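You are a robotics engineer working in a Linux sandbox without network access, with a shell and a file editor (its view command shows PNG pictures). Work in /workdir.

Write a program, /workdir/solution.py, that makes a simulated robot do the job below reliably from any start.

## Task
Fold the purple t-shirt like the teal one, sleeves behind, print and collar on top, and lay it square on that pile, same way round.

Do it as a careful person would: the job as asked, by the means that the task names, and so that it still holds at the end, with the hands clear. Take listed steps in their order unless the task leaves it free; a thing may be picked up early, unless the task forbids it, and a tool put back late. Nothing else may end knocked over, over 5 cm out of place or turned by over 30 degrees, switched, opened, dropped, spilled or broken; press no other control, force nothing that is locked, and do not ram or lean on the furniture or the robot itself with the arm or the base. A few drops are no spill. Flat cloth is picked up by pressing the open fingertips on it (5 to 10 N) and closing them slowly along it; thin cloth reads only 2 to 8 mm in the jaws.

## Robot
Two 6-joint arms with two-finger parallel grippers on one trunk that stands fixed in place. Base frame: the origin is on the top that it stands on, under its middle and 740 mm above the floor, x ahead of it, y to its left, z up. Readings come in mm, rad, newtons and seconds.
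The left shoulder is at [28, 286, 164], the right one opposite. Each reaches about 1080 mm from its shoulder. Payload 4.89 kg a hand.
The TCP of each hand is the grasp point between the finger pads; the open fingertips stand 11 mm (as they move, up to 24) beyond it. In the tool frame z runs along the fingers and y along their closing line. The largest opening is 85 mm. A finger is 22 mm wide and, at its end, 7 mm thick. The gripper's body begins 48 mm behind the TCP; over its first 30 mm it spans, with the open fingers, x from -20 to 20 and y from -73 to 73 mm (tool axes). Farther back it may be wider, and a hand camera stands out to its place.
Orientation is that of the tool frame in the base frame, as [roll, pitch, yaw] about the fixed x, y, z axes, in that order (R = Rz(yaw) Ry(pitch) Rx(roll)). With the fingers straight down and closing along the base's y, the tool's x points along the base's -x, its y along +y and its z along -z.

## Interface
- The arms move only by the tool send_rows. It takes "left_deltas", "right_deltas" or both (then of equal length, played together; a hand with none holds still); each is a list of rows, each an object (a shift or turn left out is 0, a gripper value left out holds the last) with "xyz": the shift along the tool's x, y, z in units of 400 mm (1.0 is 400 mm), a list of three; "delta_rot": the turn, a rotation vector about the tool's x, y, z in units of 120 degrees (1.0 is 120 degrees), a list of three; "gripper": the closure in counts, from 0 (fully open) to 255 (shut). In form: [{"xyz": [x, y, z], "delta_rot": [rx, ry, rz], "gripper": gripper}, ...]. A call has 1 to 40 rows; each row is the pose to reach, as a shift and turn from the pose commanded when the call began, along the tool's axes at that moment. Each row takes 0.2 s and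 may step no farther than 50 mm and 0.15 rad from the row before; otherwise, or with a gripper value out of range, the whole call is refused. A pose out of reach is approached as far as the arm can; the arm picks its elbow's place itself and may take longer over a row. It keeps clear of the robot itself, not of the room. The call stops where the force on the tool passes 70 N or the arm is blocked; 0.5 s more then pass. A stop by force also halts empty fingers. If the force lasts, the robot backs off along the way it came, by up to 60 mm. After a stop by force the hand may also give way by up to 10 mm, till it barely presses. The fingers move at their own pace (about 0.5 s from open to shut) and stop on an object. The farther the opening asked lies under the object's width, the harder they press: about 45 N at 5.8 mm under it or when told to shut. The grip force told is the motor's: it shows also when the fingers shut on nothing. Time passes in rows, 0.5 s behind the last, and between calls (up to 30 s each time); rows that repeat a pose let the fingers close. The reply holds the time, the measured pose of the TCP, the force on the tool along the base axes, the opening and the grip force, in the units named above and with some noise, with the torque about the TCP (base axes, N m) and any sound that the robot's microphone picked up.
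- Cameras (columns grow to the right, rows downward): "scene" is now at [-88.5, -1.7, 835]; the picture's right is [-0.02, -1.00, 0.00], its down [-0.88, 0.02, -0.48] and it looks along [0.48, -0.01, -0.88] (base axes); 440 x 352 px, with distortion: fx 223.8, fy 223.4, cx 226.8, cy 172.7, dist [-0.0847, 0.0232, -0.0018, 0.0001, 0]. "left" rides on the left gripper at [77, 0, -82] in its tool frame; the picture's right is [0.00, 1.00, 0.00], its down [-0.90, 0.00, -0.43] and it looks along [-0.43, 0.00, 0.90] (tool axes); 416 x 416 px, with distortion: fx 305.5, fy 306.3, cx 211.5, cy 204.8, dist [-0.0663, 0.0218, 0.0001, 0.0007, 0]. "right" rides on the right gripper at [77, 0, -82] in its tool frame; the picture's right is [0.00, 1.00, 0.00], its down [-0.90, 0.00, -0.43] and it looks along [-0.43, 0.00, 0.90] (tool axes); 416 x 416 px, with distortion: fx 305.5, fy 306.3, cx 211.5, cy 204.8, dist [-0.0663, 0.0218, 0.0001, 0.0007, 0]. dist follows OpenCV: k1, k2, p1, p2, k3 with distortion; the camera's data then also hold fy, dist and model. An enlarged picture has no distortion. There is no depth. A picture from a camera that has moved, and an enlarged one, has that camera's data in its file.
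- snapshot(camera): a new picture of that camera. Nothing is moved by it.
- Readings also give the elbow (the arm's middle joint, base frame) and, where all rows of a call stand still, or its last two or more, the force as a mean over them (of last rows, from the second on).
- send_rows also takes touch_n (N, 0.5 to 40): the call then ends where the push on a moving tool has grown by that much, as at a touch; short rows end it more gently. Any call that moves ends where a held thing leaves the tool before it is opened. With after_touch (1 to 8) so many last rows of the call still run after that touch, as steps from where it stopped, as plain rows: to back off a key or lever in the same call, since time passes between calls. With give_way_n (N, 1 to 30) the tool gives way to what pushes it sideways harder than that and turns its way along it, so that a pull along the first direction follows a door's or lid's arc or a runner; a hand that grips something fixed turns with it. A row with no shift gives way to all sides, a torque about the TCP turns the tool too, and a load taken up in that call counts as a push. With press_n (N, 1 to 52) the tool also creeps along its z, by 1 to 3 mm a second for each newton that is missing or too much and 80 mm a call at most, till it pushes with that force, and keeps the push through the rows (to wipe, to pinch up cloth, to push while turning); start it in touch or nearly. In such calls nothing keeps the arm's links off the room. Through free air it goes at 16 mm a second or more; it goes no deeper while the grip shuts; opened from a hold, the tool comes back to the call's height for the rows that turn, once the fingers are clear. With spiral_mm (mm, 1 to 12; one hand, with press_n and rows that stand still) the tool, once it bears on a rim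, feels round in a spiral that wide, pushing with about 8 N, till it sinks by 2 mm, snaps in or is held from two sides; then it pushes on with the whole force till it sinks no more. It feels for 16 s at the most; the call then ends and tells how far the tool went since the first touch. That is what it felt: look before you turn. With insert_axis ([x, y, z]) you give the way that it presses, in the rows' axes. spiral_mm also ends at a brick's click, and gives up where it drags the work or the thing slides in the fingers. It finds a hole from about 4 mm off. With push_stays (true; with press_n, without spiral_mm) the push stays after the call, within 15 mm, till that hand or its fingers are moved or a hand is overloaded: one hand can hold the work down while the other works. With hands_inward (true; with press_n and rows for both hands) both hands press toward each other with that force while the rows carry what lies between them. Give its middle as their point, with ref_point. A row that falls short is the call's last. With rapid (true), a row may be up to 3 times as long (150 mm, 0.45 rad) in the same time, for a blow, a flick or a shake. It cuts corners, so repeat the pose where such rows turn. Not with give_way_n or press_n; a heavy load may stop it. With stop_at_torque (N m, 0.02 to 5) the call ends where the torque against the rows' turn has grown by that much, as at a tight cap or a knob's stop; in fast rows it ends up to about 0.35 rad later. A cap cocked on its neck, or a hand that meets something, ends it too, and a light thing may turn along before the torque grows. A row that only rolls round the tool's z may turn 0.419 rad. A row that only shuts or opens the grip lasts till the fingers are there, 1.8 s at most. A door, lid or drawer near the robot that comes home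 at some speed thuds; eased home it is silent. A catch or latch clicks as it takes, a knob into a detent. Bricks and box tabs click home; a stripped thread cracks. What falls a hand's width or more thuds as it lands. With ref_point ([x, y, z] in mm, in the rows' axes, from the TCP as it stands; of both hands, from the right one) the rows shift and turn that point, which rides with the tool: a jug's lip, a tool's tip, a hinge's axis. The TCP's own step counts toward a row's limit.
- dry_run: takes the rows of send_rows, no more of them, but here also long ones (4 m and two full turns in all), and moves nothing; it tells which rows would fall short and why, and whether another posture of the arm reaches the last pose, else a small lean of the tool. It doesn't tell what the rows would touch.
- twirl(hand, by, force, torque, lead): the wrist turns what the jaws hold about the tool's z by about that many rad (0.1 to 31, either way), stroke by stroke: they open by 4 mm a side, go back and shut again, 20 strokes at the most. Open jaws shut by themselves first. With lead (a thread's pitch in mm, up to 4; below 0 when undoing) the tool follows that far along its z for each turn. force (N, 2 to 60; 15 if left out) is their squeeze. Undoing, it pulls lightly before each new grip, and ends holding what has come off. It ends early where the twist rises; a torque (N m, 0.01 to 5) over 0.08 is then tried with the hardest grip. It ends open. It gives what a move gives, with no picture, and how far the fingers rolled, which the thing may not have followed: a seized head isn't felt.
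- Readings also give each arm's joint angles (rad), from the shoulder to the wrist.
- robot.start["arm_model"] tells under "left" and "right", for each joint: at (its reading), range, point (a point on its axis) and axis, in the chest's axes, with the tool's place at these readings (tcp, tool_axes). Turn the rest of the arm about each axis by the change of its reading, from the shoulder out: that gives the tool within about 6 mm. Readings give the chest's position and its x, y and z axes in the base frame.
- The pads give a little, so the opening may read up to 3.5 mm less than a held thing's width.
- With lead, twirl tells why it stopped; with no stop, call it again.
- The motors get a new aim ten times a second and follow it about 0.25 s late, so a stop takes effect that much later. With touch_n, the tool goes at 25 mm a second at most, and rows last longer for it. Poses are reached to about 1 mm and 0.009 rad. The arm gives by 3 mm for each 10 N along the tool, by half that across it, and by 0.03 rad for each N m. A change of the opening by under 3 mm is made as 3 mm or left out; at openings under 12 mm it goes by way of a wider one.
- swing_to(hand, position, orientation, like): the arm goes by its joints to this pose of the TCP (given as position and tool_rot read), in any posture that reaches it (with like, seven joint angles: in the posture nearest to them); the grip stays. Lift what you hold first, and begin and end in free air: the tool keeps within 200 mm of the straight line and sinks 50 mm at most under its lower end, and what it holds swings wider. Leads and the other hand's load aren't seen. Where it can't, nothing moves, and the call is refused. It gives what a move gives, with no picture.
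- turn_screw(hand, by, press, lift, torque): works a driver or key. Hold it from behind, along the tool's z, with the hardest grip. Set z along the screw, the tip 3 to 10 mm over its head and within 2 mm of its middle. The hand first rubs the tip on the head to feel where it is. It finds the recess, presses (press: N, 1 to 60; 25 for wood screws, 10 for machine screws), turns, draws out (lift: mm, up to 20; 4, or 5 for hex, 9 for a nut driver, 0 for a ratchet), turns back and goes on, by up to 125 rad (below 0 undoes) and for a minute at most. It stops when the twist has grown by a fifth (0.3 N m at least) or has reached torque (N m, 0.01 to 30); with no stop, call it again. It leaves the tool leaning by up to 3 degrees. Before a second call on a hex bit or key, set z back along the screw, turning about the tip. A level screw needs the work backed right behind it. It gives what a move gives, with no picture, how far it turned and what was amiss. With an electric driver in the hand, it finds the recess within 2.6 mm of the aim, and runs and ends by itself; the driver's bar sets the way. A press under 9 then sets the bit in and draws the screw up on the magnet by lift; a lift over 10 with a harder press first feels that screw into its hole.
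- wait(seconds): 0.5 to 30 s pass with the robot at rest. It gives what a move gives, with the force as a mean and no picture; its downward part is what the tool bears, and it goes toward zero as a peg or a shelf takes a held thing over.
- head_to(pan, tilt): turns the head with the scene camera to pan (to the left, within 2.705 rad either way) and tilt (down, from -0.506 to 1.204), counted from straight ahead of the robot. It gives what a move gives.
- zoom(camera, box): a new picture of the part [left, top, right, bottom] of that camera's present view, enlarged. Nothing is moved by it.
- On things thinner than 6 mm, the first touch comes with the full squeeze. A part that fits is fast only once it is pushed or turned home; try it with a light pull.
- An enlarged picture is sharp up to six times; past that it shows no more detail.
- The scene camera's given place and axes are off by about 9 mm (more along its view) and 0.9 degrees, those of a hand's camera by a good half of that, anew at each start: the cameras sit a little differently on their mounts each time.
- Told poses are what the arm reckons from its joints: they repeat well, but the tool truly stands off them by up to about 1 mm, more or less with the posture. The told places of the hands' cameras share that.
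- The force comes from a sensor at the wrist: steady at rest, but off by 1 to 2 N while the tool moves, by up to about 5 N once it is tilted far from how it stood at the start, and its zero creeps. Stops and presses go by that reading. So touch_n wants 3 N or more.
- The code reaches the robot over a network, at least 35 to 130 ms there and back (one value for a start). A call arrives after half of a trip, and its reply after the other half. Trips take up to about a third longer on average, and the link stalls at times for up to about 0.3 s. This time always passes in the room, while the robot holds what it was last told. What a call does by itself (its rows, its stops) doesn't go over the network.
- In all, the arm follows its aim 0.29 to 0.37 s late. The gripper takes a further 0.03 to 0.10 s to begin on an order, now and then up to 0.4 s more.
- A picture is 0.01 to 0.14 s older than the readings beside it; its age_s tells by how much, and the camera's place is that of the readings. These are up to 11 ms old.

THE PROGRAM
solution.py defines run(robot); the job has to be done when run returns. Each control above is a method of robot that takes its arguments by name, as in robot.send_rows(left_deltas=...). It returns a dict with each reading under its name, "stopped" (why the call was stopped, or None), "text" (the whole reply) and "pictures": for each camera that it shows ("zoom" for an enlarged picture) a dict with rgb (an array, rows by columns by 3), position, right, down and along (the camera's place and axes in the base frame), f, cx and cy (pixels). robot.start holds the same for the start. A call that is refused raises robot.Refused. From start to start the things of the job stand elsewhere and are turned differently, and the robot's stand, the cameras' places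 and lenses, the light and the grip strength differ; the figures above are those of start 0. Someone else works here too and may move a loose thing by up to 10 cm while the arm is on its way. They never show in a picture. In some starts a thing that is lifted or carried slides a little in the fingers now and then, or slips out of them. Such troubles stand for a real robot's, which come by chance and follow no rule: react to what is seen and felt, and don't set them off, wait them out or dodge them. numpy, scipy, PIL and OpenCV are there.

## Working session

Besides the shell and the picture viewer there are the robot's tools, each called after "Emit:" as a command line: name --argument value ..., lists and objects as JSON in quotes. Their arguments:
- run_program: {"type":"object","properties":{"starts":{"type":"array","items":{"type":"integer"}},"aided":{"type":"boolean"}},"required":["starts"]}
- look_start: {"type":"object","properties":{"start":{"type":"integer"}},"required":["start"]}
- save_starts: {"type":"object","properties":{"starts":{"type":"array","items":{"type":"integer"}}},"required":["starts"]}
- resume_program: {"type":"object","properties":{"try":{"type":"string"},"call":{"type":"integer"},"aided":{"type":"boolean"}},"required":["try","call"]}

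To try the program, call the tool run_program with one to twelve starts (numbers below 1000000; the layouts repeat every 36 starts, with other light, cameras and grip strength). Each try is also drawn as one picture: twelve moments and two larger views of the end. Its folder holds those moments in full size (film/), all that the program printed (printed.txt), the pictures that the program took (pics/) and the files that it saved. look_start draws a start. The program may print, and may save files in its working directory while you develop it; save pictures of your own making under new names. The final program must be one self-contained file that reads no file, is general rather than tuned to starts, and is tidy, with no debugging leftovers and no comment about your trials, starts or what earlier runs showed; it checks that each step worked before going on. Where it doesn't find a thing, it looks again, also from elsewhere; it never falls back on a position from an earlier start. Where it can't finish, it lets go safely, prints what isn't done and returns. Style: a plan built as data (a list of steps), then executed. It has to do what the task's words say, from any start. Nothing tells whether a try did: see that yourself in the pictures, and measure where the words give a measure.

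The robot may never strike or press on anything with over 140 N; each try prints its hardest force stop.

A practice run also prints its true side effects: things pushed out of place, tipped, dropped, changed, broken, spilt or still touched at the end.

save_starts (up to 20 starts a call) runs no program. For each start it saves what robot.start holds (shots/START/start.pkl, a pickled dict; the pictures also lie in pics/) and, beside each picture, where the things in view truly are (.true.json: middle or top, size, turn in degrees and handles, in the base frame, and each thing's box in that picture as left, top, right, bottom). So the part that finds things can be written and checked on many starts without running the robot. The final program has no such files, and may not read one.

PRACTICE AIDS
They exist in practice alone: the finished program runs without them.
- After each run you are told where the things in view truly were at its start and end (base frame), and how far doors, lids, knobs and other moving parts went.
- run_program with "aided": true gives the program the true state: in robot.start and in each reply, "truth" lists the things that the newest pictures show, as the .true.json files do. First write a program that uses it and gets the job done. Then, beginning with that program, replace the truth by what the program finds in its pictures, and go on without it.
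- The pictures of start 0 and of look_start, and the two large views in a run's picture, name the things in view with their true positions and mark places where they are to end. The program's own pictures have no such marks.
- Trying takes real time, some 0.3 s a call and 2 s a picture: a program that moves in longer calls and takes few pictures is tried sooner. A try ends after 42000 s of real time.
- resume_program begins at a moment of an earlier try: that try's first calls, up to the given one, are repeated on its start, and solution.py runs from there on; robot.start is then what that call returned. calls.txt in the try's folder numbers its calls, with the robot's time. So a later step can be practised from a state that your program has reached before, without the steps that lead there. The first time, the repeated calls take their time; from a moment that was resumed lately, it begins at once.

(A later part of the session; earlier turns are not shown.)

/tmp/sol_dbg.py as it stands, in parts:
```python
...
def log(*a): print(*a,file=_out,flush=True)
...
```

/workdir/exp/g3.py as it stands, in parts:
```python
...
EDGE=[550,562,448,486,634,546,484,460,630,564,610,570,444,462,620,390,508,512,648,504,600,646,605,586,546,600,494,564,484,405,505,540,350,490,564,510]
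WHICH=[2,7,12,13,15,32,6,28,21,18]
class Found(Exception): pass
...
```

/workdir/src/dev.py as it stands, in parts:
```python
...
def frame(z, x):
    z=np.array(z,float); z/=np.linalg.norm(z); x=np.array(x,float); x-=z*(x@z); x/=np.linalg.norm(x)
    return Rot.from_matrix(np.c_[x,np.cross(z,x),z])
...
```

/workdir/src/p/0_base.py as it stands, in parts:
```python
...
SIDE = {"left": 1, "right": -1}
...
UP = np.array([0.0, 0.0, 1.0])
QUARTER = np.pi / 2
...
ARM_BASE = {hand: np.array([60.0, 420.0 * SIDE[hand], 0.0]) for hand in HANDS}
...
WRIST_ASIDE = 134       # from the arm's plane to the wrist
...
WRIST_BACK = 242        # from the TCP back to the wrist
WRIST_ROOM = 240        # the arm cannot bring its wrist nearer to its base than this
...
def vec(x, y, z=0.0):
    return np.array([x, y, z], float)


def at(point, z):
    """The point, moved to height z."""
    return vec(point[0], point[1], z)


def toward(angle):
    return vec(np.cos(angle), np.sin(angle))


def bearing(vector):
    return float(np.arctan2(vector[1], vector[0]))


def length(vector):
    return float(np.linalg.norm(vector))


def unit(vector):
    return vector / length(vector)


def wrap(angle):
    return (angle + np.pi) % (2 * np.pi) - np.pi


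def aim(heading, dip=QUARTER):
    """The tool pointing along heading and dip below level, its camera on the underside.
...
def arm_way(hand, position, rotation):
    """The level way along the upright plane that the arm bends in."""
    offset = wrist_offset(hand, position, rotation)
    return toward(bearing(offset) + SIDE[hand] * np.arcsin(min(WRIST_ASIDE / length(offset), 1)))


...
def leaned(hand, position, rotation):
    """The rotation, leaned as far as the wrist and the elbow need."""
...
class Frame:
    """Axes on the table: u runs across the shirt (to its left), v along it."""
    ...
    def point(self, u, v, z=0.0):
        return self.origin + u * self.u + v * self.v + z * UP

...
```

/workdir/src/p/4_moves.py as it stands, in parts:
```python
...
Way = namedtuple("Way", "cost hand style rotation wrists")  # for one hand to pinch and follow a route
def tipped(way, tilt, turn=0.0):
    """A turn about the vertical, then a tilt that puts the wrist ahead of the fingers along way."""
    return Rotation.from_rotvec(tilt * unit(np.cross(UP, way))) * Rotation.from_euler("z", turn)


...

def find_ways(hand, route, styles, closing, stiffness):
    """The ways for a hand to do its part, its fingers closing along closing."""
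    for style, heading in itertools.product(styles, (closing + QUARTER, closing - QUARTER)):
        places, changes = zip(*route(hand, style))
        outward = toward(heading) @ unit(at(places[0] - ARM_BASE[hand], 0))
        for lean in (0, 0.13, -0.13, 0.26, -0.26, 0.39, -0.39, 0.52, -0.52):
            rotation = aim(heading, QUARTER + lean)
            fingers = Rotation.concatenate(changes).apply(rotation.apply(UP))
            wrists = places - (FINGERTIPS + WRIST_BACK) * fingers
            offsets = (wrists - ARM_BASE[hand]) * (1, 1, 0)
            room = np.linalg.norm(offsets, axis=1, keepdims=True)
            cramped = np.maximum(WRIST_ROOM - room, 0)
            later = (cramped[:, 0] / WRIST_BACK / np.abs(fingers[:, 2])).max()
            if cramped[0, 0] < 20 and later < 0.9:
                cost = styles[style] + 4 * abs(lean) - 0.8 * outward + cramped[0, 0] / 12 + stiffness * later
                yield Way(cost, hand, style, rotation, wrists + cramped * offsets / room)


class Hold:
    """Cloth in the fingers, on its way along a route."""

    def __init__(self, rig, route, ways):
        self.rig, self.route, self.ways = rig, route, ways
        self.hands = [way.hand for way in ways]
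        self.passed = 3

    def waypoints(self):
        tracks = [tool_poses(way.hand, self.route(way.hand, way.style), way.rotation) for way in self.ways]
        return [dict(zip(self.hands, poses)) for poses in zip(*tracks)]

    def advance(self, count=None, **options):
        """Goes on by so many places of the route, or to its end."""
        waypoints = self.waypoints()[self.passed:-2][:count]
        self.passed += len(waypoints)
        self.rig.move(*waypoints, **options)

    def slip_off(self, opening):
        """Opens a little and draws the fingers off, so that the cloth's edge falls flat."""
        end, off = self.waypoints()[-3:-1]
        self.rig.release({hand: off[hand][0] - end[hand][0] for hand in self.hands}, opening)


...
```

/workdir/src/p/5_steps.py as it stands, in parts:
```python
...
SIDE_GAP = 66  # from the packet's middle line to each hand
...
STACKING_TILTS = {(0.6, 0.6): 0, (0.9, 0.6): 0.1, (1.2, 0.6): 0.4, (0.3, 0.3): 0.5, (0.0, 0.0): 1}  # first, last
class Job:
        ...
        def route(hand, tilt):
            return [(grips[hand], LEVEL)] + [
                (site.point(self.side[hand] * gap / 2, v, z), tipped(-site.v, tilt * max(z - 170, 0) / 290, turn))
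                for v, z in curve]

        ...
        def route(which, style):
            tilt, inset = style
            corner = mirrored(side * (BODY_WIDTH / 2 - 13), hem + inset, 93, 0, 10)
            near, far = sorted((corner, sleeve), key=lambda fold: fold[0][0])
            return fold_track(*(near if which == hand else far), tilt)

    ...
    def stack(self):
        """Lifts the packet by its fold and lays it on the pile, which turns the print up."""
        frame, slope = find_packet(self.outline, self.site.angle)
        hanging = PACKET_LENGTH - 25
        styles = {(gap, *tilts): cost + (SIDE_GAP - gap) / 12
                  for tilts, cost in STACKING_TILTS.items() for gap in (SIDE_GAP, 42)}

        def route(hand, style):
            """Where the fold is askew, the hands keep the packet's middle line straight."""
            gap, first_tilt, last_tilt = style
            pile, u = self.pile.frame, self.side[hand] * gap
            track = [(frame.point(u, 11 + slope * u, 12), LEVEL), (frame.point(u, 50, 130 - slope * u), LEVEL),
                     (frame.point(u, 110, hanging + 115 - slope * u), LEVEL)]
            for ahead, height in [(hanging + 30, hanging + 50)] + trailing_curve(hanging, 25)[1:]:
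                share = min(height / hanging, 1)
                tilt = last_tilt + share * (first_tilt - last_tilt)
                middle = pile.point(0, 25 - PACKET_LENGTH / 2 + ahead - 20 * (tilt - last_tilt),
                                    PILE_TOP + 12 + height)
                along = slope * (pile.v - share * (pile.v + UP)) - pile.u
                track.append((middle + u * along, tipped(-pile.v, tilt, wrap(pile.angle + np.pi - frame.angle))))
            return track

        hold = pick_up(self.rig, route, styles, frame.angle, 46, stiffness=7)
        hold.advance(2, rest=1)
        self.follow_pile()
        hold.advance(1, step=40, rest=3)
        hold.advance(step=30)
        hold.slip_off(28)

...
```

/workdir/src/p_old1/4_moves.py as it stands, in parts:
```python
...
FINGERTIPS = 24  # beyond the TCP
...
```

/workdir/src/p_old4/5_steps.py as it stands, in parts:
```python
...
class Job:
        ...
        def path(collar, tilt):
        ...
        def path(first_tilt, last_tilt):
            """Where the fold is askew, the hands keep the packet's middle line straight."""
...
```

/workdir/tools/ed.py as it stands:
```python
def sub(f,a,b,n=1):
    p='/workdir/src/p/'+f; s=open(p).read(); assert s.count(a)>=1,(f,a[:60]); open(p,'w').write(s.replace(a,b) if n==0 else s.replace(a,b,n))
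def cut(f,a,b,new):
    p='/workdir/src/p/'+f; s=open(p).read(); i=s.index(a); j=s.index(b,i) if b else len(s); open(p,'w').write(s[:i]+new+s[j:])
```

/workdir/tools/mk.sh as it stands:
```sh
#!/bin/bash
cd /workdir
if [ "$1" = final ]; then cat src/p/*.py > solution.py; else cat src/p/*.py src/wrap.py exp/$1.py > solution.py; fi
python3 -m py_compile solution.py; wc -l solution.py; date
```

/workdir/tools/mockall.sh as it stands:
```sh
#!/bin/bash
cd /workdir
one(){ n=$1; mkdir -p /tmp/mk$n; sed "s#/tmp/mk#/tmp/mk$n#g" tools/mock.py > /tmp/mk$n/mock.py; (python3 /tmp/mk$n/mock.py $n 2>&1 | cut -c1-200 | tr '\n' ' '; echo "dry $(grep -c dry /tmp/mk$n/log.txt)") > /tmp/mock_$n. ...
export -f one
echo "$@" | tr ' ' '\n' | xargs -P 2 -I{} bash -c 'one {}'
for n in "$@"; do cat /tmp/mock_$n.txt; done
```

```bash
cd /workdir && python3 - <<'E'
L=open('runs/023_start0/log.txt').read().split('\n')
cur=None; buf=[]
for l in L:
    if l.startswith('== layout'): cur=l; buf=[]
    elif 'RESULT' in l:
        if ('layout 2 ' in cur and ('stack' in l)):
            print(cur,l[:60],len(buf))
            for b in buf[:90]: print('    ',b[8:215].replace('hand would fall short','').replace('the arm would meet','').replace('another posture of the arm reaches the last pose',''))
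        buf=[]
    else: buf.append(l)
E
```

```text
== layout 2 [ 88. -56.] -0.14 RESULT stack the hands cannot get at the cloth 281
     left : row 16, 17, 18, 19 (row 16:  the robot's body; short by 24.0 mm and 0.07 rad; ) | right : ro
     no {'left', 'both'} l (66, 1.2, 0.6) cam[0.1 1. ] z[0.04 0.25] c0.7 lean 0.00 r (66, 0.6, 0.6) cam[-0.1 -1. ] z[0.02 0.13] c-0.2 lean 0.00
     left : row 16, 17, 18 (row 16:  the robot's body; short by 3.0 mm and 0.0 rad; ) | right : row 18 (
     no {'left', 'both'} l (66, 0.9, 0.6) cam[0.1 1. ] z[0.04 0.25] c1.1 lean 0.09 r (66, 0.6, 0.6) cam[-0.1 -1. ] z[0.02 0.13] c-0.2 lean 0.00
     no {'both'} l (66, 0.6, 0.6) cam[0.1 1. ] z[0.04 0.25] c1.2 lean 0.35 r (66, 0.9, 0.6) cam[-0.1 -1. ] z[0.02 0.13] c-0.1 lean 0.00
     no {'both'} l (66, 0.6, 0.6) cam[0.1 0.9] z[0.05 0.38] c0.9 lean 0.27 r (66, 0.6, 0.6) cam[-0.1 -1. ] z[0.04 0.25] c0.3 lean 0.00
     left : row 16, 17 (row 16:  the robot's body; short by 47.0 mm and 0.035 rad; ) | right : row 17 (r
     no {'left', 'both'} l (66, 0.9, 0.6) cam[0.1 1. ] z[0.02 0.13] c2.0 lean 0.30 r (66, 0.6, 0.6) cam[-0.1 -1. ] z[0. 0.] c-0.8 lean 0.00
     no {'both'} l (66, 0.6, 0.6) cam[0.1 0.9] z[0.05 0.38] c0.9 lean 0.27 r (66, 0.9, 0.6) cam[-0.1 -1. ] z[0.04 0.25] c0.4 lean 0.00
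     left : row 17, 18, 19, 20, 21, 22 (row 17:  the robot's body; short by 34.0 mm and 0.017 rad; ) | right hand would fall 
     no {'right', 'left'} l (66, 0.9, 0.6) cam[0.1 0.9] z[0.05 0.38] c1.0 lean 0.00 r (66, 0.6, 0.6) cam[-0.1 -1. ] z[0.04 0.25] c0.3 lean 0.00
     left : row 16, 17, 18, 19 (row 16:  the robot's body; short by 34.0 mm and 0.122 rad; ) | right : r
     no {'left', 'both'} l (66, 1.2, 0.6) cam[0.1 1. ] z[0.02 0.13] c2.0 lean 0.35 r (66, 0.6, 0.6) cam[-0.1 -1. ] z[0. 0.] c-0.8 lean 0.00
     no {'both'} l (66, 0.3, 0.3) cam[0.1 1. ] z[0.04 0.25] c1.6 lean 0.58 r (66, 0.6, 0.6) cam[-0.1 -1. ] z[0.02 0.13] c-0.2 lean 0.00
     no {'both'} l (66, 0.6, 0.6) cam[0.1 1. ] z[0.04 0.25] c1.2 lean 0.35 r (66, 1.2, 0.6) cam[-0.1 -1. ] z[0.02 0.13] c0.2 lean 0.00
     no {'both'} l (66, 0.3, 0.3) cam[0.1 1. ] z[0.02 0.13] c2.1 lean 0.68 r (66, 0.9, 0.6) cam[-0.1 -1. ] z[0. 0.] c-0.7 lean 0.00
     no {'both'} l (66, 0.3, 0.3) cam[0.1 1. ] z[0.04 0.25] c1.6 lean 0.58 r (66, 0.9, 0.6) cam[-0.1 -1. ] z[0.02 0.13] c-0.1 lean 0.00
     left : row 19, 20, 21, 22, 23 (row 19:  the robot's body; short by 54.0 mm and 0.035 rad; )
     no {'left'} l (66, 0.6, 0.6) cam[0.1 1. ] z[0.04 0.25] c1.2 lean 0.35 r (66, 0.3, 0.3) cam[-0.1 -1. ] z[0.02 0.13] c0.3 lean 0.00
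     no {'both'} l (66, 0.6, 0.6) cam[0.1 1. ] z[0.02 0.13] c1.9 lean 0.46 r (66, 1.2, 0.6) cam[-0.1 -1. ] z[0. 0.] c-0.4 lean 0.00
     no {'both'} l (66, 0.6, 0.6) cam[0.1 0.9] z[0.05 0.38] c0.9 lean 0.27 r (66, 1.2, 0.6) cam[-0.1 -1. ] z[0.04 0.25] c0.7 lean 0.00
     no {'both'} l (66, 0.6, 0.6) cam[0.1 1. ] z[0.02 0.13] c1.9 lean 0.46 r (66, 0.3, 0.3) cam[-0.1 -1. ] z[0. 0.] c-0.3 lean 0.00
     left : row 19, 20, 21, 22, 23 (row 19:  the robot's body; short by 26.0 mm and 0.0 rad; ) | right :
     no {'right', 'left'} l (66, 0.6, 0.6) cam[0.1 0.9] z[0.05 0.38] c0.9 lean 0.27 r (66, 0.3, 0.3) cam[-0.1 -1. ] z[0.04 0.25] c0.8 lean 0.00
     left : row 16, 17, 18 (row 16:  the robot's body; short by 14.0 mm and 0.035 rad; ) | right : row 7
     no {'right', 'left'} l (66, 1.2, 0.6) cam[0.1 0.9] z[0.05 0.38] c1.3 lean 0.00 r (66, 0.9, 0.6) cam[-0.1 -1. ] z[0.04 0.25] c0.4 lean 0.00
     no {'both'} l (66, 0.6, 0.6) cam[0.1 1. ] z[0.02 0.13] c1.9 lean 0.46 r (66, 0.9, 0.6) cam[-0.1 -1. ] z[0.02 0.13] c-0.1 lean 0.00
     no {'both'} l (66, 0.3, 0.3) cam[0.1 1. ] z[0.02 0.13] c2.1 lean 0.68 r (66, 1.2, 0.6) cam[-0.1 -1. ] z[0. 0.] c-0.4 lean 0.00
     no {'both'} l (66, 0.0, 0.0) cam[0.1 1. ] z[0.02 0.13] c2.5 lean 0.82 r (66, 0.6, 0.6) cam[-0.1 -1. ] z[0. 0.] c-0.8 lean 0.00
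     no {'both'} l (66, 0.3, 0.3) cam[0.1 1. ] z[0.04 0.25] c1.6 lean 0.58 r (66, 1.2, 0.6) cam[-0.1 -1. ] z[0.02 0.13] c0.2 lean 0.00
     no {'both'} l (66, 0.0, 0.0) cam[0.1 1. ] z[0.04 0.25] c2.1 lean 0.69 r (66, 0.6, 0.6) cam[-0.1 -1. ] z[0.02 0.13] c-0.2 lean 0.00
     no {'both'} l (66, 0.0, 0.0) cam[0.1 1. ] z[0.02 0.13] c2.5 lean 0.82 r (66, 0.9, 0.6) cam[-0.1 -1. ] z[0. 0.] c-0.7 lean 0.00
     no {'both'} l (66, 0.3, 0.3) cam[0.1 1. ] z[0.02 0.13] c2.1 lean 0.68 r (66, 0.6, 0.6) cam[-0.1 -1. ] z[0.02 0.13] c-0.2 lean 0.00
     left : row 19, 20, 21, 22, 23, 24, 25, 26 (row 19:  the robot's body; short by 6.0 mm and 0.017 rad; )
     no {'left'} l (66, 1.2, 0.6) cam[-0.1 -1. ] z[0.04 0.25] c2.1 lean 0.00 r (66, 0.6, 0.6) cam[-0.1 -1. ] z[0.02 0.13] c-0.2 lean 0.00
     no {'both'} l (66, 0.0, 0.0) cam[0.1 1. ] z[0.04 0.25] c2.1 lean 0.69 r (66, 0.9, 0.6) cam[-0.1 -1. ] z[0.02 0.13] c-0.1 lean 0.00
     no {'both'} l (66, 0.3, 0.3) cam[0.1 1. ] z[0. 0.] c2.6 lean 0.79 r (66, 0.9, 0.6) cam[-0.1 -1. ] z[0. 0.] c-0.7 lean 0.00
     no {'both'} l (66, 0.3, 0.3) cam[0.1 1. ] z[0.02 0.13] c2.1 lean 0.68 r (66, 0.9, 0.6) cam[-0.1 -1. ] z[0.02 0.13] c-0.1 lean 0.00
     no {'both'} l (66, 0.6, 0.6) cam[0.1 1. ] z[0.02 0.13] c1.9 lean 0.46 r (66, 1.2, 0.6) cam[-0.1 -1. ] z[0.02 0.13] c0.2 lean 0.00
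     no {'both'} l (66, 0.3, 0.3) cam[0.1 0.9] z[0.05 0.38] c1.4 lean 0.48 r (66, 1.2, 0.6) cam[-0.1 -1. ] z[0.04 0.25] c0.7 lean 0.00
     left : row 16, 17, 18 (row 16:  the robot's body; short by 29.0 mm and 0.07 rad; ) | right : row 17
     no {'left', 'both'} l (66, 0.9, 0.6) cam[0.1 1. ] z[0. 0.] c2.9 lean 0.57 r (66, 0.6, 0.6) cam[-0.1 -1. ] z[0. 0.] c-0.8 lean 0.00
     left : row 17, 18, 19 (row 17:  the robot's body; short by 56.0 mm and 0.157 rad; ) | right : row 1
     no {'left', 'both'} l (66, 0.6, 0.6) cam[0.1 1. ] z[0.02 0.13] c1.9 lean 0.46 r (66, 0.0, 0.0) cam[-0.1 -1. ] z[0. 0.] c0.2 lean 0.00
     left : row 16, 17, 18, 19, 20, 21, 22 (row 16:  the robot's body; short by 51.0 mm and 0.035 rad; )
     no {'left'} l (42, 1.2, 0.6) cam[0.1 1. ] z[0.02 0.13] c2.4 lean 0.03 r (66, 0.6, 0.6) cam[-0.1 -1. ] z[0.02 0.13] c-0.2 lean 0.00
     no {'both'} l (66, 0.0, 0.0) cam[0.1 1. ] z[0.02 0.13] c2.5 lean 0.82 r (66, 1.2, 0.6) cam[-0.1 -1. ] z[0. 0.] c-0.4 lean 0.00
     no {'both'} l (66, 0.6, 0.6) cam[0.1 0.9] z[0.07 0.49] c1.4 lean 0.21 r (66, 0.6, 0.6) cam[-0.1 -0.9] z[-0.05 -0.38] c0.8 lean 0.00
     no {'both'} l (66, 0.6, 0.6) cam[0.1 1. ] z[0. 0.] c2.5 lean 0.59 r (66, 1.2, 0.6) cam[-0.1 -1. ] z[0. 0.] c-0.4 lean 0.00
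     no {'both'} l (66, 0.0, 0.0) cam[0.1 1. ] z[0. 0.] c3.0 lean 0.80 r (66, 0.6, 0.6) cam[-0.1 -1. ] z[0. 0.] c-0.8 lean 0.00
     no {'both'} l (66, 0.0, 0.0) cam[0.1 1. ] z[0.04 0.25] c2.1 lean 0.69 r (66, 1.2, 0.6) cam[-0.1 -1. ] z[0.02 0.13] c0.2 lean 0.00
     no {'both'} l (66, 0.3, 0.3) cam[0.1 1. ] z[0. 0.] c2.6 lean 0.79 r (66, 1.2, 0.6) cam[-0.1 -1. ] z[0. 0.] c-0.4 lean 0.00
     no {'both'} l (66, 0.3, 0.3) cam[0.1 1. ] z[0.02 0.13] c2.1 lean 0.68 r (66, 1.2, 0.6) cam[-0.1 -1. ] z[0.02 0.13] c0.2 lean 0.00
     left : row 20, 21, 22, 23, 24, 25, 26 (row 20:  the robot's body; short by 33.0 mm and 0.017 rad; ) | right hand would f
     no {'left', 'both'} l (66, 0.9, 0.6) cam[-0.1 -1. ] z[0.04 0.25] c2.5 lean 0.09 r (66, 0.6, 0.6) cam[-0.1 -1. ] z[0.02 0.13] c-0.2 lean 0.00
     no {'both'} l (66, 0.6, 0.6) cam[0.1 0.9] z[0.07 0.49] c1.4 lean 0.21 r (66, 0.9, 0.6) cam[-0.1 -0.9] z[-0.05 -0.38] c0.9 lean 0.00
     no {'both'} l (66, 0.9, 0.6) cam[0.1 0.9] z[0.07 0.49] c1.5 lean 0.00 r (66, 0.6, 0.6) cam[-0.1 -0.9] z[-0.05 -0.38] c0.8 lean 0.00
     no {'both'} l (66, 0.0, 0.0) cam[0.1 1. ] z[0.02 0.13] c2.5 lean 0.82 r (66, 0.6, 0.6) cam[-0.1 -1. ] z[0.02 0.13] c-0.2 lean 0.00
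     left : row 17 (row 17:  the robot's body; short by 73.0 mm and 0.175 rad; ) | right : row 17 (row 1
     no {'left', 'both'} l (66, 0.6, 0.6) cam[0.1 1. ] z[0. 0.] c2.5 lean 0.59 r (66, 0.3, 0.3) cam[-0.1 -1. ] z[0. 0.] c-0.3 lean 0.00
     no {'both'} l (66, 0.3, 0.3) cam[0.1 1. ] z[0.04 0.25] c1.6 lean 0.58 r (66, 1.2, 0.6) cam[-0.1 -1. ] z[0.04 0.25] c0.7 lean 0.00
     no {'both'} l (66, 0.0, 0.0) cam[0.1 1. ] z[0. 0.] c3.0 lean 0.80 r (66, 0.9, 0.6) cam[-0.1 -1. ] z[0. 0.] c-0.7 lean 0.00
     no {'both'} l (66, 0.0, 0.0) cam[0.1 1. ] z[0.04 0.25] c2.1 lean 0.69 r (66, 0.3, 0.3) cam[-0.1 -1. ] z[0.02 0.13] c0.3 lean 0.00
     no {'both'} l (66, 0.3, 0.3) cam[0.1 1. ] z[0.04 0.25] c1.6 lean 0.58 r (66, 0.0, 0.0) cam[-0.1 -1. ] z[0.02 0.13] c0.8 lean 0.00
     no {'both'} l (66, 0.3, 0.3) cam[0.1 1. ] z[0. 0.] c2.6 lean 0.79 r (66, 0.6, 0.6) cam[-0.1 -1. ] z[0.02 0.13] c-0.2 lean 0.00
     no {'both'} l (66, 0.9, 0.6) cam[0.1 0.9] z[0.07 0.49] c1.5 lean 0.00 r (66, 0.9, 0.6) cam[-0.1 -0.9] z[-0.05 -0.38] c0.9 lean 0.00
     no {'both'} l (66, 0.0, 0.0) cam[0.1 1. ] z[0.02 0.13] c2.5 lean 0.82 r (66, 0.9, 0.6) cam[-0.1 -1. ] z[0.02 0.13] c-0.1 lean 0.00
     no {'both'} l (66, 0.3, 0.3) cam[0.1 1. ] z[0. 0.] c2.6 lean 0.79 r (66, 0.9, 0.6) cam[-0.1 -1. ] z[-0.02 -0.13] c-0.1 lean 0.00
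     no {'both'} l (66, 0.3, 0.3) cam[0.1 1. ] z[0. 0.] c2.6 lean 0.79 r (66, 0.9, 0.6) cam[-0.1 -1. ] z[0.02 0.13] c-0.1 lean 0.00
     no {'both'} l (66, 0.6, 0.6) cam[-0.1 -1. ] z[0.04 0.25] c2.6 lean 0.35 r (66, 0.9, 0.6) cam[-0.1 -1. ] z[0.02 0.13] c-0.1 lean 0.00
     no {'both'} l (66, 0.0, 0.0) cam[0.1 0.9] z[0.05 0.38] c1.9 lean 0.54 r (66, 1.2, 0.6) cam[-0.1 -1. ] z[0.04 0.25] c0.7 lean 0.00
     no {'both'} l (66, 0.6, 0.6) cam[0.1 0.9] z[0.07 0.49] c1.4 lean 0.21 r (66, 1.2, 0.6) cam[-0.1 -0.9] z[-0.05 -0.38] c1.2 lean 0.00
     no {'both'} l (66, 1.2, 0.6) cam[0.1 0.9] z[0.07 0.49] c1.8 lean 0.00 r (66, 0.6, 0.6) cam[-0.1 -0.9] z[-0.05 -0.38] c0.8 lean 0.00
     no {'both'} l (66, 0.0, 0.0) cam[0.1 1. ] z[0. 0.] c3.0 lean 0.80 r (66, 1.2, 0.6) cam[-0.1 -1. ] z[0. 0.] c-0.4 lean 0.00
     left : row 19, 20 (row 19:  the robot's body; short by 15.0 mm and 0.035 rad; ) | right : row 20 (r
     no {'left', 'both'} l (66, 0.9, 0.6) cam[-0.1 -1. ] z[0.02 0.13] c3.4 lean 0.30 r (66, 0.6, 0.6) cam[-0.1 -1. ] z[0. 0.] c-0.8 lean 0.00
     no {'both'} l (66, 0.3, 0.3) cam[0.1 0.9] z[0.05 0.38] c1.4 lean 0.48 r (66, 0.0, 0.0) cam[-0.1 -1. ] z[0.04 0.25] c1.3 lean 0.00
     no {'both'} l (66, 0.6, 0.6) cam[0.1 0.9] z[0.07 0.49] c1.4 lean 0.21 r (66, 0.3, 0.3) cam[-0.1 -0.9] z[-0.05 -0.38] c1.3 lean 0.00
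     no {'both'} l (66, 0.9, 0.6) cam[0.1 0.9] z[0.07 0.49] c1.5 lean 0.00 r (66, 1.2, 0.6) cam[-0.1 -0.9] z[-0.05 -0.38] c1.2 lean 0.00
     no {'both'} l (66, 1.2, 0.6) cam[0.1 0.9] z[0.07 0.49] c1.8 lean 0.00 r (66, 0.9, 0.6) cam[-0.1 -0.9] z[-0.05 -0.38] c0.9 lean 0.00
     no {'both'} l (66, 0.3, 0.3) cam[0.1 0.9] z[0.05 0.38] c1.4 lean 0.48 r (66, 0.6, 0.6) cam[-0.1 -0.9] z[-0.07 -0.49] c1.3 lean 0.00
     no {'both'} l (66, 0.3, 0.3) cam[0.1 0.9] z[0.07 0.49] c1.9 lean 0.34 r (66, 0.6, 0.6) cam[-0.1 -0.9] z[-0.05 -0.38] c0.8 lean 0.00
     left : row 16, 17, 18, 19, 20, 21, 22 (row 16:  the robot's body; short by 21.0 mm and 0.0 rad; )
     no {'left'} l (42, 0.9, 0.6) cam[0.1 1. ] z[0.02 0.13] c2.9 lean 0.14 r (66, 0.6, 0.6) cam[-0.1 -1. ] z[0.02 0.13] c-0.2 lean 0.00
     no {'both'} l (66, 0.0, 0.0) cam[0.1 1. ] z[0.02 0.13] c2.5 lean 0.82 r (66, 1.2, 0.6) cam[-0.1 -1. ] z[0.02 0.13] c0.2 lean 0.00
     left : row 20, 21 (row 20:  the robot's body; short by 42.0 mm and 0.087 rad; )
     no {'left'} l (66, 1.2, 0.6) cam[-0.1 -1. ] z[0.02 0.13] c3.5 lean 0.35 r (66, 0.6, 0.6) cam[-0.1 -1. ] z[0. 0.] c-0.8 lean 0.00
     no {'both'} l (66, 0.6, 0.6) cam[0.1 0.9] z[0.07 0.49] c1.4 lean 0.21 r (66, 0.6, 0.6) cam[-0.1 -0.9] z[-0.07 -0.49] c1.3 lean 0.00
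     no {'both'} l (66, 0.0, 0.0) cam[0.1 1. ] z[0. 0.] c3.0 lean 0.80 r (66, 0.6, 0.6) cam[-0.1 -1. ] z[-0.02 -0.13] c-0.2 lean 0.00
     no {'both'} l (66, 0.0, 0.0) cam[0.1 1. ] z[0. 0.] c3.0 lean 0.80 r (66, 0.6, 0.6) cam[-0.1 -1. ] z[0.02 0.13] c-0.2 lean 0.00
```

```bash
cd /workdir && cat > /tmp/fit.py <<'E'
import re,numpy as np
exec(''.join(open('/workdir/src/p/'+f).read() for f in('0_base.py','1_find.py','2_shape.py','3_rig.py','4_moves.py')))
L=open('/workdir/runs/022_start0/log.txt').read().split('\n')
def clear(h,p,q):
    q=leaned(h,p,q); f=q.apply(UP); w=arm_way(h,p,q)
    lump=ARM_BASE[h]+134*toward(bearing(w)-SIDE[h]*QUARTER)
    return min(length(at(p+k*f-lump,0)) for k in(24,0,-60,-120))
out=[]
for l in L:
    if l.startswith('=='): pile=Frame(vec(125,217),np.radians(196)) if l.endswith(' 2') else Frame(vec(40,216),np.radians(183)); name=l[-2:]; continue
    if not l: continue
    ul,lean,t1,t2=map(float,l.split()[:4]); C=[]
    for share in np.linspace(1,0,21):
        ahead,height=205*share**2+15*share,205*share
        tilt=t2+share*(t1-t2); mid=pile.point(0,25-115+ahead-20*(tilt-t2),54+height); hd=-QUARTER
        q=tipped(-pile.v,tilt,wrap(pile.angle+np.pi))*aim(hd,QUARTER-lean*np.sign(hd))
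        if (q.apply(UP)@(-pile.u))<0: q=tipped(-pile.v,tilt,wrap(pile.angle+np.pi))*aim(hd,QUARTER+lean*np.sign(hd))
        C.append(clear('left',mid-ul*pile.u-24*q.apply(UP),q))
    m=re.search(r"\('left', '[^']*', (.)meet (the \w+)",l)
    out.append((round(min(C)),name,ul,lean,t1,t2,m.group(2) if m else 'ok'))
for o in sorted(out): print(o)
E
python3 /tmp/fit.py | head -50
```

```text
(20, '32', 66.0, 0.39, 1.2, 0.6, 'the robot')
(27, '32', 66.0, 0.39, 0.9, 0.6, 'the robot')
(31, '32', 66.0, 0.52, 1.2, 0.6, 'the robot')
(33, ' 2', 66.0, 0.39, 1.2, 0.6, 'the robot')
(34, '32', 66.0, 0.39, 0.6, 0.6, 'the robot')
(39, ' 2', 66.0, 0.39, 0.9, 0.6, 'the robot')
(40, '32', 66.0, 0.52, 0.9, 0.6, 'the robot')
(43, ' 2', 66.0, 0.52, 1.2, 0.6, 'the robot')
(45, '32', 66.0, 0.65, 1.2, 0.6, 'the robot')
(48, '32', 66.0, 0.52, 0.6, 0.6, 'the robot')
(49, '32', 66.0, 0.39, 0.3, 0.3, 'the robot')
(51, '32', 42.0, 0.39, 1.2, 0.6, 'the robot')
(52, ' 2', 66.0, 0.52, 0.9, 0.6, 'the robot')
(54, ' 2', 66.0, 0.39, 0.6, 0.6, 'the robot')
(54, '32', 66.0, 0.65, 0.9, 0.6, 'the other')
(56, ' 2', 66.0, 0.65, 1.2, 0.6, 'the robot')
(58, '32', 42.0, 0.39, 0.9, 0.6, 'the robot')
(60, '32', 66.0, 0.8, 1.2, 0.6, 'the other')
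(62, ' 2', 42.0, 0.39, 1.2, 0.6, 'the robot')
(62, '32', 42.0, 0.52, 1.2, 0.6, 'the robot')
(64, '32', 66.0, 0.52, 0.3, 0.3, 'the other')
(65, '32', 66.0, 0.65, 0.6, 0.6, 'the other')
(66, ' 2', 66.0, 0.65, 0.9, 0.6, 'ok')
(66, '32', 42.0, 0.39, 0.6, 0.6, 'the robot')
(68, ' 2', 66.0, 0.52, 0.6, 0.6, 'ok')
(69, '32', 66.0, 0.39, 0.0, 0.0, 'the other')
(69, '32', 66.0, 0.8, 0.9, 0.6, 'the other')
(70, ' 2', 42.0, 0.39, 0.9, 0.6, 'ok')
(71, ' 2', 66.0, 0.39, 0.3, 0.3, 'ok')
(71, ' 2', 66.0, 0.8, 1.2, 0.6, 'the other')
(71, '32', 42.0, 0.52, 0.9, 0.6, 'the robot')
(73, ' 2', 42.0, 0.52, 1.2, 0.6, 'the robot')
(74, '32', 42.0, 0.65, 1.2, 0.6, 'the other')
(80, ' 2', 66.0, 0.8, 0.9, 0.6, 'the other')
(80, '32', 42.0, 0.39, 0.3, 0.3, 'the other')
(80, '32', 66.0, 0.65, 0.3, 0.3, 'the other')
(81, ' 2', 66.0, 0.65, 0.6, 0.6, 'ok')
(81, '32', 42.0, 0.52, 0.6, 0.6, 'ok')
(82, ' 2', 42.0, 0.52, 0.9, 0.6, 'ok')
(82, '32', 66.0, 0.8, 0.6, 0.6, 'the other')
(83, '32', 42.0, 0.65, 0.9, 0.6, 'the other')
(85, ' 2', 42.0, 0.39, 0.6, 0.6, 'ok')
(85, ' 2', 42.0, 0.65, 1.2, 0.6, 'the other')
(85, ' 2', 66.0, 0.52, 0.3, 0.3, 'the other')
(85, '32', 66.0, 0.52, 0.0, 0.0, 'the other')
(88, '32', 42.0, 0.8, 1.2, 0.6, 'the other')
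(94, ' 2', 42.0, 0.65, 0.9, 0.6, 'the other')
(94, ' 2', 66.0, 0.8, 0.6, 0.6, 'the other')
(96, ' 2', 66.0, 0.39, 0.0, 0.0, 'the other')
(96, '32', 42.0, 0.52, 0.3, 0.3, 'the other')
```

```bash
cd /workdir && python3 - <<'E'
import sys; sys.path.insert(0,'tools')
from ed import *
cut('4_moves.py','def find_ways','class Hold','''def strain(hand, places, fingers):
    """For fingertips at these places, pointing along fingers: where the wrist has to be, how far the hand
    has to lean for that, and how near it comes to its own shoulder."""
    wrists = places - (FINGERTIPS + WRIST_BACK) * fingers
    x, y, _ = (wrists - ARM_BASE[hand]).T
    room = np.hypot(x, y)
    cramped = np.maximum(WRIST_ROOM - room, 0)
    wrists[:, :2] += np.column_stack([x, y]) * (cramped / room)[:, None]
    angles = np.arctan2(y, x) - SIDE[hand] * np.arccos(WRIST_ASIDE / (room + cramped))
    shoulders = ARM_BASE[hand][:2] + WRIST_ASIDE * np.column_stack([np.cos(angles), np.sin(angles)])
    gaps = [np.linalg.norm((places - back * fingers)[:, :2] - shoulders, axis=1) for back in (0, 80)]
    return wrists, cramped / WRIST_BACK / np.abs(fingers[:, 2]), np.min(gaps)


def find_ways(hand, route, styles, closing, stiffness):
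    """The least awkward ways for a hand to do its part, its fingers closing along closing."""
    ways = []
    for style, heading in itertools.product(styles, (closing + QUARTER, closing - QUARTER)):
        places, changes = zip(*route(hand, style))
        places, changes = np.array(places), Rotation.concatenate(changes)
        outward = toward(heading) @ unit(at(places[0] - ARM_BASE[hand], 0))
        for slant in (0, 0.13, -0.13, 0.26, -0.26, 0.39, -0.39, 0.52, -0.52):
            rotation = aim(heading, QUARTER + slant)
            wrists, leans, gap = strain(hand, places, changes.apply(rotation.apply(UP)))
            if leans[0] < 0.08 and leans.max() < 0.9 and gap > 66:
                cost = styles[style] + 4 * abs(slant) - 0.8 * outward + 20 * leans[0]
                cost += stiffness * (leans.max() + max(100 - gap, 0) / 150)
                ways.append(Way(cost, hand, style, rotation, wrists))
    return sorted(ways, key=lambda way: way.cost)[:160]


''')
sub('5_steps.py','''        styles = {(gap, *tilts): cost + (SIDE_GAP - gap) / 12
                  for tilts, cost in STACKING_TILTS.items() for gap in (SIDE_GAP, 42)}
''','''        styles = {(gap, swing, *tilts): cost + (SIDE_GAP - gap) / 12 + 1.5 * swing
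                  for tilts, cost in STACKING_TILTS.items() for gap in (SIDE_GAP, 42) for swing in (0, 0.45, 0.9)}
''')
sub('5_steps.py','gap, first_tilt, last_tilt = style','gap, swing, first_tilt, last_tilt = style')
sub('5_steps.py','''                track.append((middle + u * along, tipped(-pile.v, tilt, wrap(pile.angle + np.pi - frame.angle))))
''','''                aside = -np.sign(pile.origin[1]) * swing * min(share / 0.3, 1)
                track.append((middle + u * along, tipped(toward(pile.angle + np.pi + aside), tilt,
                                                         wrap(pile.angle + np.pi - frame.angle) + aside)))
''')
s=open('exp/g3.py').read()
s=s.replace('WHICH=[2,7,12,13,15,32,6,28,21,18]','WHICH=[2,7,12,13,15,32,6,28,26,16,0,21,18]')
open('exp/g3.py','w').write(s)
E
tools/mk.sh g3
```

```text
1357 solution.py
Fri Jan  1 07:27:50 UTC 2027
```

Emit:
run_program --starts '[0]' --aided true

```text
start 0: the program ran to its end; ended at 83 s after 206 calls; force stops 0; side effects: none; picture: runs/024_start0/film.png
truly, at the start (base frame, mm): purple t-shirt middle [348.0, -59.0, 24.0], its own corners (two of the hem, then the upper outer ends) [[372.0, -40.0, 1.0], [347.0, -38.0, 1.0], [313.0, -101.0, 1.0], [328.0, 21.0, 7.0]], the middle of its top edge [373.0, -114.0, 10.0], 23% lying open; folded teal t-shirt middle [256.0, 260.0, 31.0], turned 77.0 degrees; folded yellow t-shirt middle [257.0, 259.0, 10.0], turned 75.0 degrees
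truly, at the end (base frame, mm): purple t-shirt middle [348.0, -59.0, 24.0], its own corners (two of the hem, then the upper outer ends) [[372.0, -40.0, 1.0], [347.0, -38.0, 1.0], [313.0, -101.0, 1.0], [328.0, 21.0, 7.0]], the middle of its top edge [373.0, -114.0, 10.0], 23% lying open
```

```bash
cd /workdir && grep -v dry: runs/024_start0/log.txt | grep -E "==|stack|fold_right|get at"| cut -c1-200
```

```text
== layout 2 [ 88. -56.] -0.14
RESULT fold_right try 2 l (0.5, 15) cam[-1.   0.1] z[0. 0.] c-0.4 lean 0.00 r (0.5, 15) cam[ 1.  -0.1] z[ 0.25 -0.04] c1.5 lean 0.54
RESULT stack try 62 l (66, 0.9, 0.6, 0.6) cam[0.1 1. ] z[0.02 0.13] c1.2 lean 0.31 r (66, 0.9, 1.2, 0.6) cam[-0.1 -1. ] z[0. 0.] c1.0 lean 0.00
== layout 7 [ 128. -136.] 0.0
RESULT fold_right try 7 l (0.5, 15) cam[-1.  0.] z[0. 0.] c-0.4 lean 0.00 r (0.5, 15) cam[ 0.9 -0. ] z[-0.38  0.  ] c2.7 lean 0.04
RESULT stack try 1 l (66, 0, 0.6, 0.6) cam[-0.  1.] z[0. 0.] c-0.8 lean 0.00 r (66, 0, 0.6, 0.6) cam[-0. -1.] z[0. 0.] c-0.6 lean 0.00
== layout 12 [ 88. -56.] -0.14
RESULT fold_right try 2 l (0.5, 15) cam[-1.   0.1] z[0. 0.] c-0.4 lean 0.00 r (0.5, 15) cam[ 1.  -0.1] z[ 0.25 -0.04] c1.5 lean 0.54
RESULT stack try 2 l (66, 0.45, 0.9, 0.6) cam[0.1 1. ] z[0. 0.] c0.1 lean 0.00 r (66, 0, 0.6, 0.6) cam[-0.1 -1. ] z[0.02 0.13] c-0.2 lean 0.00
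== layout 13 [ 88. -56.] -0.21
RESULT fold_right try 8 l (0.5, 15) cam[-1.   0.2] z[-0.13  0.03] c0.1 lean 0.00 r (0.5, 15) cam[ 0.9 -0.2] z[ 0.25 -0.05] c0.9 lean 0.54
RESULT stack try 3 l (66, 0.9, 0.6, 0.6) cam[0.2 1. ] z[0. 0.] c1.2 lean 0.16 r (66, 0.45, 0.9, 0.6) cam[-0.2 -1. ] z[0. 0.] c0.0 lean 0.00
== layout 15 [ 88. -56.] -0.14
RESULT fold_right try 2 l (0.5, 15) cam[-1.   0.1] z[0. 0.] c-0.4 lean 0.00 r (0.5, 15) cam[ 1.  -0.1] z[ 0.25 -0.04] c1.5 lean 0.54
RESULT stack try 4 l (66, 0.9, 0.6, 0.6) cam[0.1 1. ] z[0. 0.] c1.0 lean 0.21 r (66, 0.45, 0.9, 0.6) cam[-0.1 -1. ] z[0. 0.] c-0.0 lean 0.03
== layout 32 [ 80. -56.] -0.21
RESULT fold_right try 8 l (0.5, 15) cam[-1.   0.2] z[0. 0.] c-0.4 lean 0.00 r (0.25, 15) cam[-0.9  0.2] z[ 0.25 -0.05] c1.7 lean 0.55
RESULT stack the hands cannot get at the cloth
== layout 6 [ 88. -56.] -0.28
RESULT fold_right try 43 l (0.5, 15) cam[-0.9  0.3] z[-0.25  0.07] c0.6 lean 0.00 r (0.5, 15) cam[ 0.9 -0.3] z[ 0.25 -0.07] c0.8 lean 0.52
RESULT stack try 1 l (66, 0, 0.9, 0.6) cam[0.3 1. ] z[0.04 0.12] c0.1 lean 0.00 r (66, 0, 0.6, 0.6) cam[-0.3 -1. ] z[0. 0.] c-0.8 lean 0.00
== layout 28 [ 88. -48.] -0.14
RESULT fold_right try 1 l (0.5, 15) cam[-1.   0.1] z[0. 0.] c-0.4 lean 0.00 r (0.5, 15) cam[ 1.  -0.1] z[0. 0.] c0.8 lean 0.36
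RESULT stack try 14 l (66, 0, 0.9, 0.6) cam[0.1 1. ] z[0.02 0.13] c-0.1 lean 0.00 r (66, 0, 0.9, 0.6) cam[-0.1 -1. ] z[0. 0.] c-0.6 lean 0.00
== layout 26 [ 96. -32.] 0.0
RESULT fold_right try 1 l (0.5, 15) cam[-1.  0.] z[0. 0.] c-0.4 lean 0.00 r (0.5, 15) cam[-1.  0.] z[0. 0.] c-0.2 lean 0.25
RESULT stack try 2 l (66, 0, 0.6, 0.6) cam[-0.  1.] z[0. 0.] c-0.7 lean 0.00 r (66, 0, 0.9, 0.6) cam[-0. -1.] z[0. 0.] c-0.6 lean 0.00
== layout 16 [ 96. -32.] 0.0
RESULT fold_right try 1 l (0.5, 15) cam[-1.  0.] z[0. 0.] c-0.4 lean 0.00 r (0.5, 15) cam[-1.  0.] z[0. 0.] c-0.2 lean 0.25
RESULT stack try 16 l (66, 0.45, 1.2, 0.6) cam[-0.  1.] z[0. 0.] c0.7 lean 0.00 r (66, 0, 0.0, 0.0) cam[-0. -1.] z[0. 0.] c0.3 lean 0.00
== layout 0 [104. -56.] -0.14
RESULT fold_right try 1 l (0.5, 15) cam[-1.   0.1] z[0. 0.] c-0.4 lean 0.00 r (0.5, 15) cam[-1.   0.1] z[0. 0.] c1.3 lean 0.33
RESULT stack try 1 l (66, 0, 0.9, 0.6) cam[0.1 1. ] z[0. 0.] c-0.3 lean 0.00 r (66, 0, 0.6, 0.6) cam[-0.1 -1. ] z[0. 0.] c-0.7 lean 0.00
== layout 21 [592.  80.] 2.93
RESULT fold_right try 3 l (0.5, 15) cam[-1.   0.2] z[0. 0.] c-0.7 lean 0.00 r (0.25, 15) cam[-1.   0.2] z[0. 0.] c0.3 lean 0.00
RESULT stack try 34 l (66, 0, 0.6, 0.6) cam[0.2 0.9] z[-0.05 -0.25] c0.7 lean 0.00 r (66, 0, 0.3, 0.3) cam[-0.2 -0.9] z[-0.05 -0.25] c0.9 lean 0.42
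== layout 18 [592.  88.] 3.0
RESULT fold_right try 1 l (0.5, 15) cam[-1.   0.1] z[0. 0.] c-0.7 lean 0.00 r (0.5, 15) cam[-1.   0.1] z[0. 0.] c-0.3 lean 0.00
RESULT stack try 5 l (66, 0, 0.6, 0.6) cam[0.1 1. ] z[-0.02 -0.13] c0.1 lean 0.00 r (66, 0, 0.3, 0.3) cam[-0.1 -1. ] z[-0.04 -0.25] c1.1 lean 0.31
```

```bash
cd /workdir && tools/mk.sh h1 && tools/mockall.sh $(seq 0 35) | cut -c1-260
```

```text
1361 solution.py
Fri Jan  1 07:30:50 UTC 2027
The purple t-shirt lies folded on the pile. 0 t 130 dry 1
The purple t-shirt lies folded on the pile. 1 t 129 dry 1
The purple t-shirt lies folded on the pile. 2 t 137 dry 0
The purple t-shirt lies folded on the pile. 3 t 131 dry 4
The purple t-shirt lies folded on the pile. 4 t 126 dry 1
The purple t-shirt lies folded on the pile. 5 t 129 dry 1
The purple t-shirt lies folded on the pile. 6 t 132 dry 1
The purple t-shirt lies folded on the pile. 7 t 131 dry 1
The purple t-shirt lies folded on the pile. 8 t 127 dry 1
The purple t-shirt lies folded on the pile. 9 t 129 dry 0
The purple t-shirt lies folded on the pile. 10 t 127 dry 4
The purple t-shirt lies folded on the pile. 11 t 128 dry 0
The purple t-shirt lies folded on the pile. 12 t 136 dry 0
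The purple t-shirt lies folded on the pile. 13 t 133 dry 1
The purple t-shirt lies folded on the pile. 14 t 128 dry 1
The purple t-shirt lies folded on the pile. 15 t 137 dry 0
The purple t-shirt lies folded on the pile. 16 t 134 dry 6
The purple t-shirt lies folded on the pile. 17 t 132 dry 3
The purple t-shirt lies folded on the pile. 18 t 131 dry 0
The purple t-shirt lies folded on the pile. 19 t 132 dry 0
The purple t-shirt lies folded on the pile. 20 t 128 dry 4
The purple t-shirt lies folded on the pile. 21 t 131 dry 0
The purple t-shirt lies folded on the pile. 22 t 128 dry 1
The purple t-shirt lies folded on the pile. 23 t 128 dry 0
The purple t-shirt lies folded on the pile. 24 t 129 dry 3
The purple t-shirt lies folded on the pile. 25 t 128 dry 1
The purple t-shirt lies folded on the pile. 26 t 131 dry 0
The purple t-shirt lies folded on the pile. 27 t 128 dry 1
The purple t-shirt lies folded on the pile. 28 t 132 dry 0
The purple t-shirt lies folded on the pile. 29 t 137 dry 0
The purple t-shirt lies folded on the pile. 30 t 132 dry 1
The purple t-shirt lies folded on the pile. 31 t 129 dry 0
Could not see it lie spread: a sleeve is hidden under the shirt. Could not see it lie spread: a sleeve is hidden under the shirt. Could not see it lie spread: a sleeve is hidden under the shirt. Not done: see it lie spread; fold in the left side; see the left 
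The purple t-shirt lies folded on the pile. 33 t 133 dry 3
The purple t-shirt lies folded on the pile. 34 t 128 dry 0
The purple t-shirt lies folded on the pile. 35 t 130 dry 1
```

```bash
cd /workdir; ls; wc -l solution.py src/p/*.py; ls runs | tail -20; cat tools/mk.sh
```

```text
__pycache__
exp
kept.pkl
log.txt
pics
runs
shots
solution.py
src
start0
tools
view
  1361 solution.py
   259 src/p/0_base.py
   133 src/p/1_find.py
   103 src/p/2_shape.py
   183 src/p/3_rig.py
   154 src/p/4_moves.py
   409 src/p/5_steps.py
    47 src/p/6_plan.py
  2649 total
016_start7
017_start32
018_start38
018_start43
018_start48
018_start49
018_start51
018_start52
018_start54
018_start57
018_start65
018_start68
018_start69
018_start71
019_start0
020_start0
021_start0
022_start0
023_start0
024_start0
#!/bin/bash
cd /workdir
if [ "$1" = final ]; then cat src/p/*.py > solution.py; else cat src/p/*.py src/wrap.py exp/$1.py > solution.py; fi
python3 -m py_compile solution.py; wc -l solution.py; date
```

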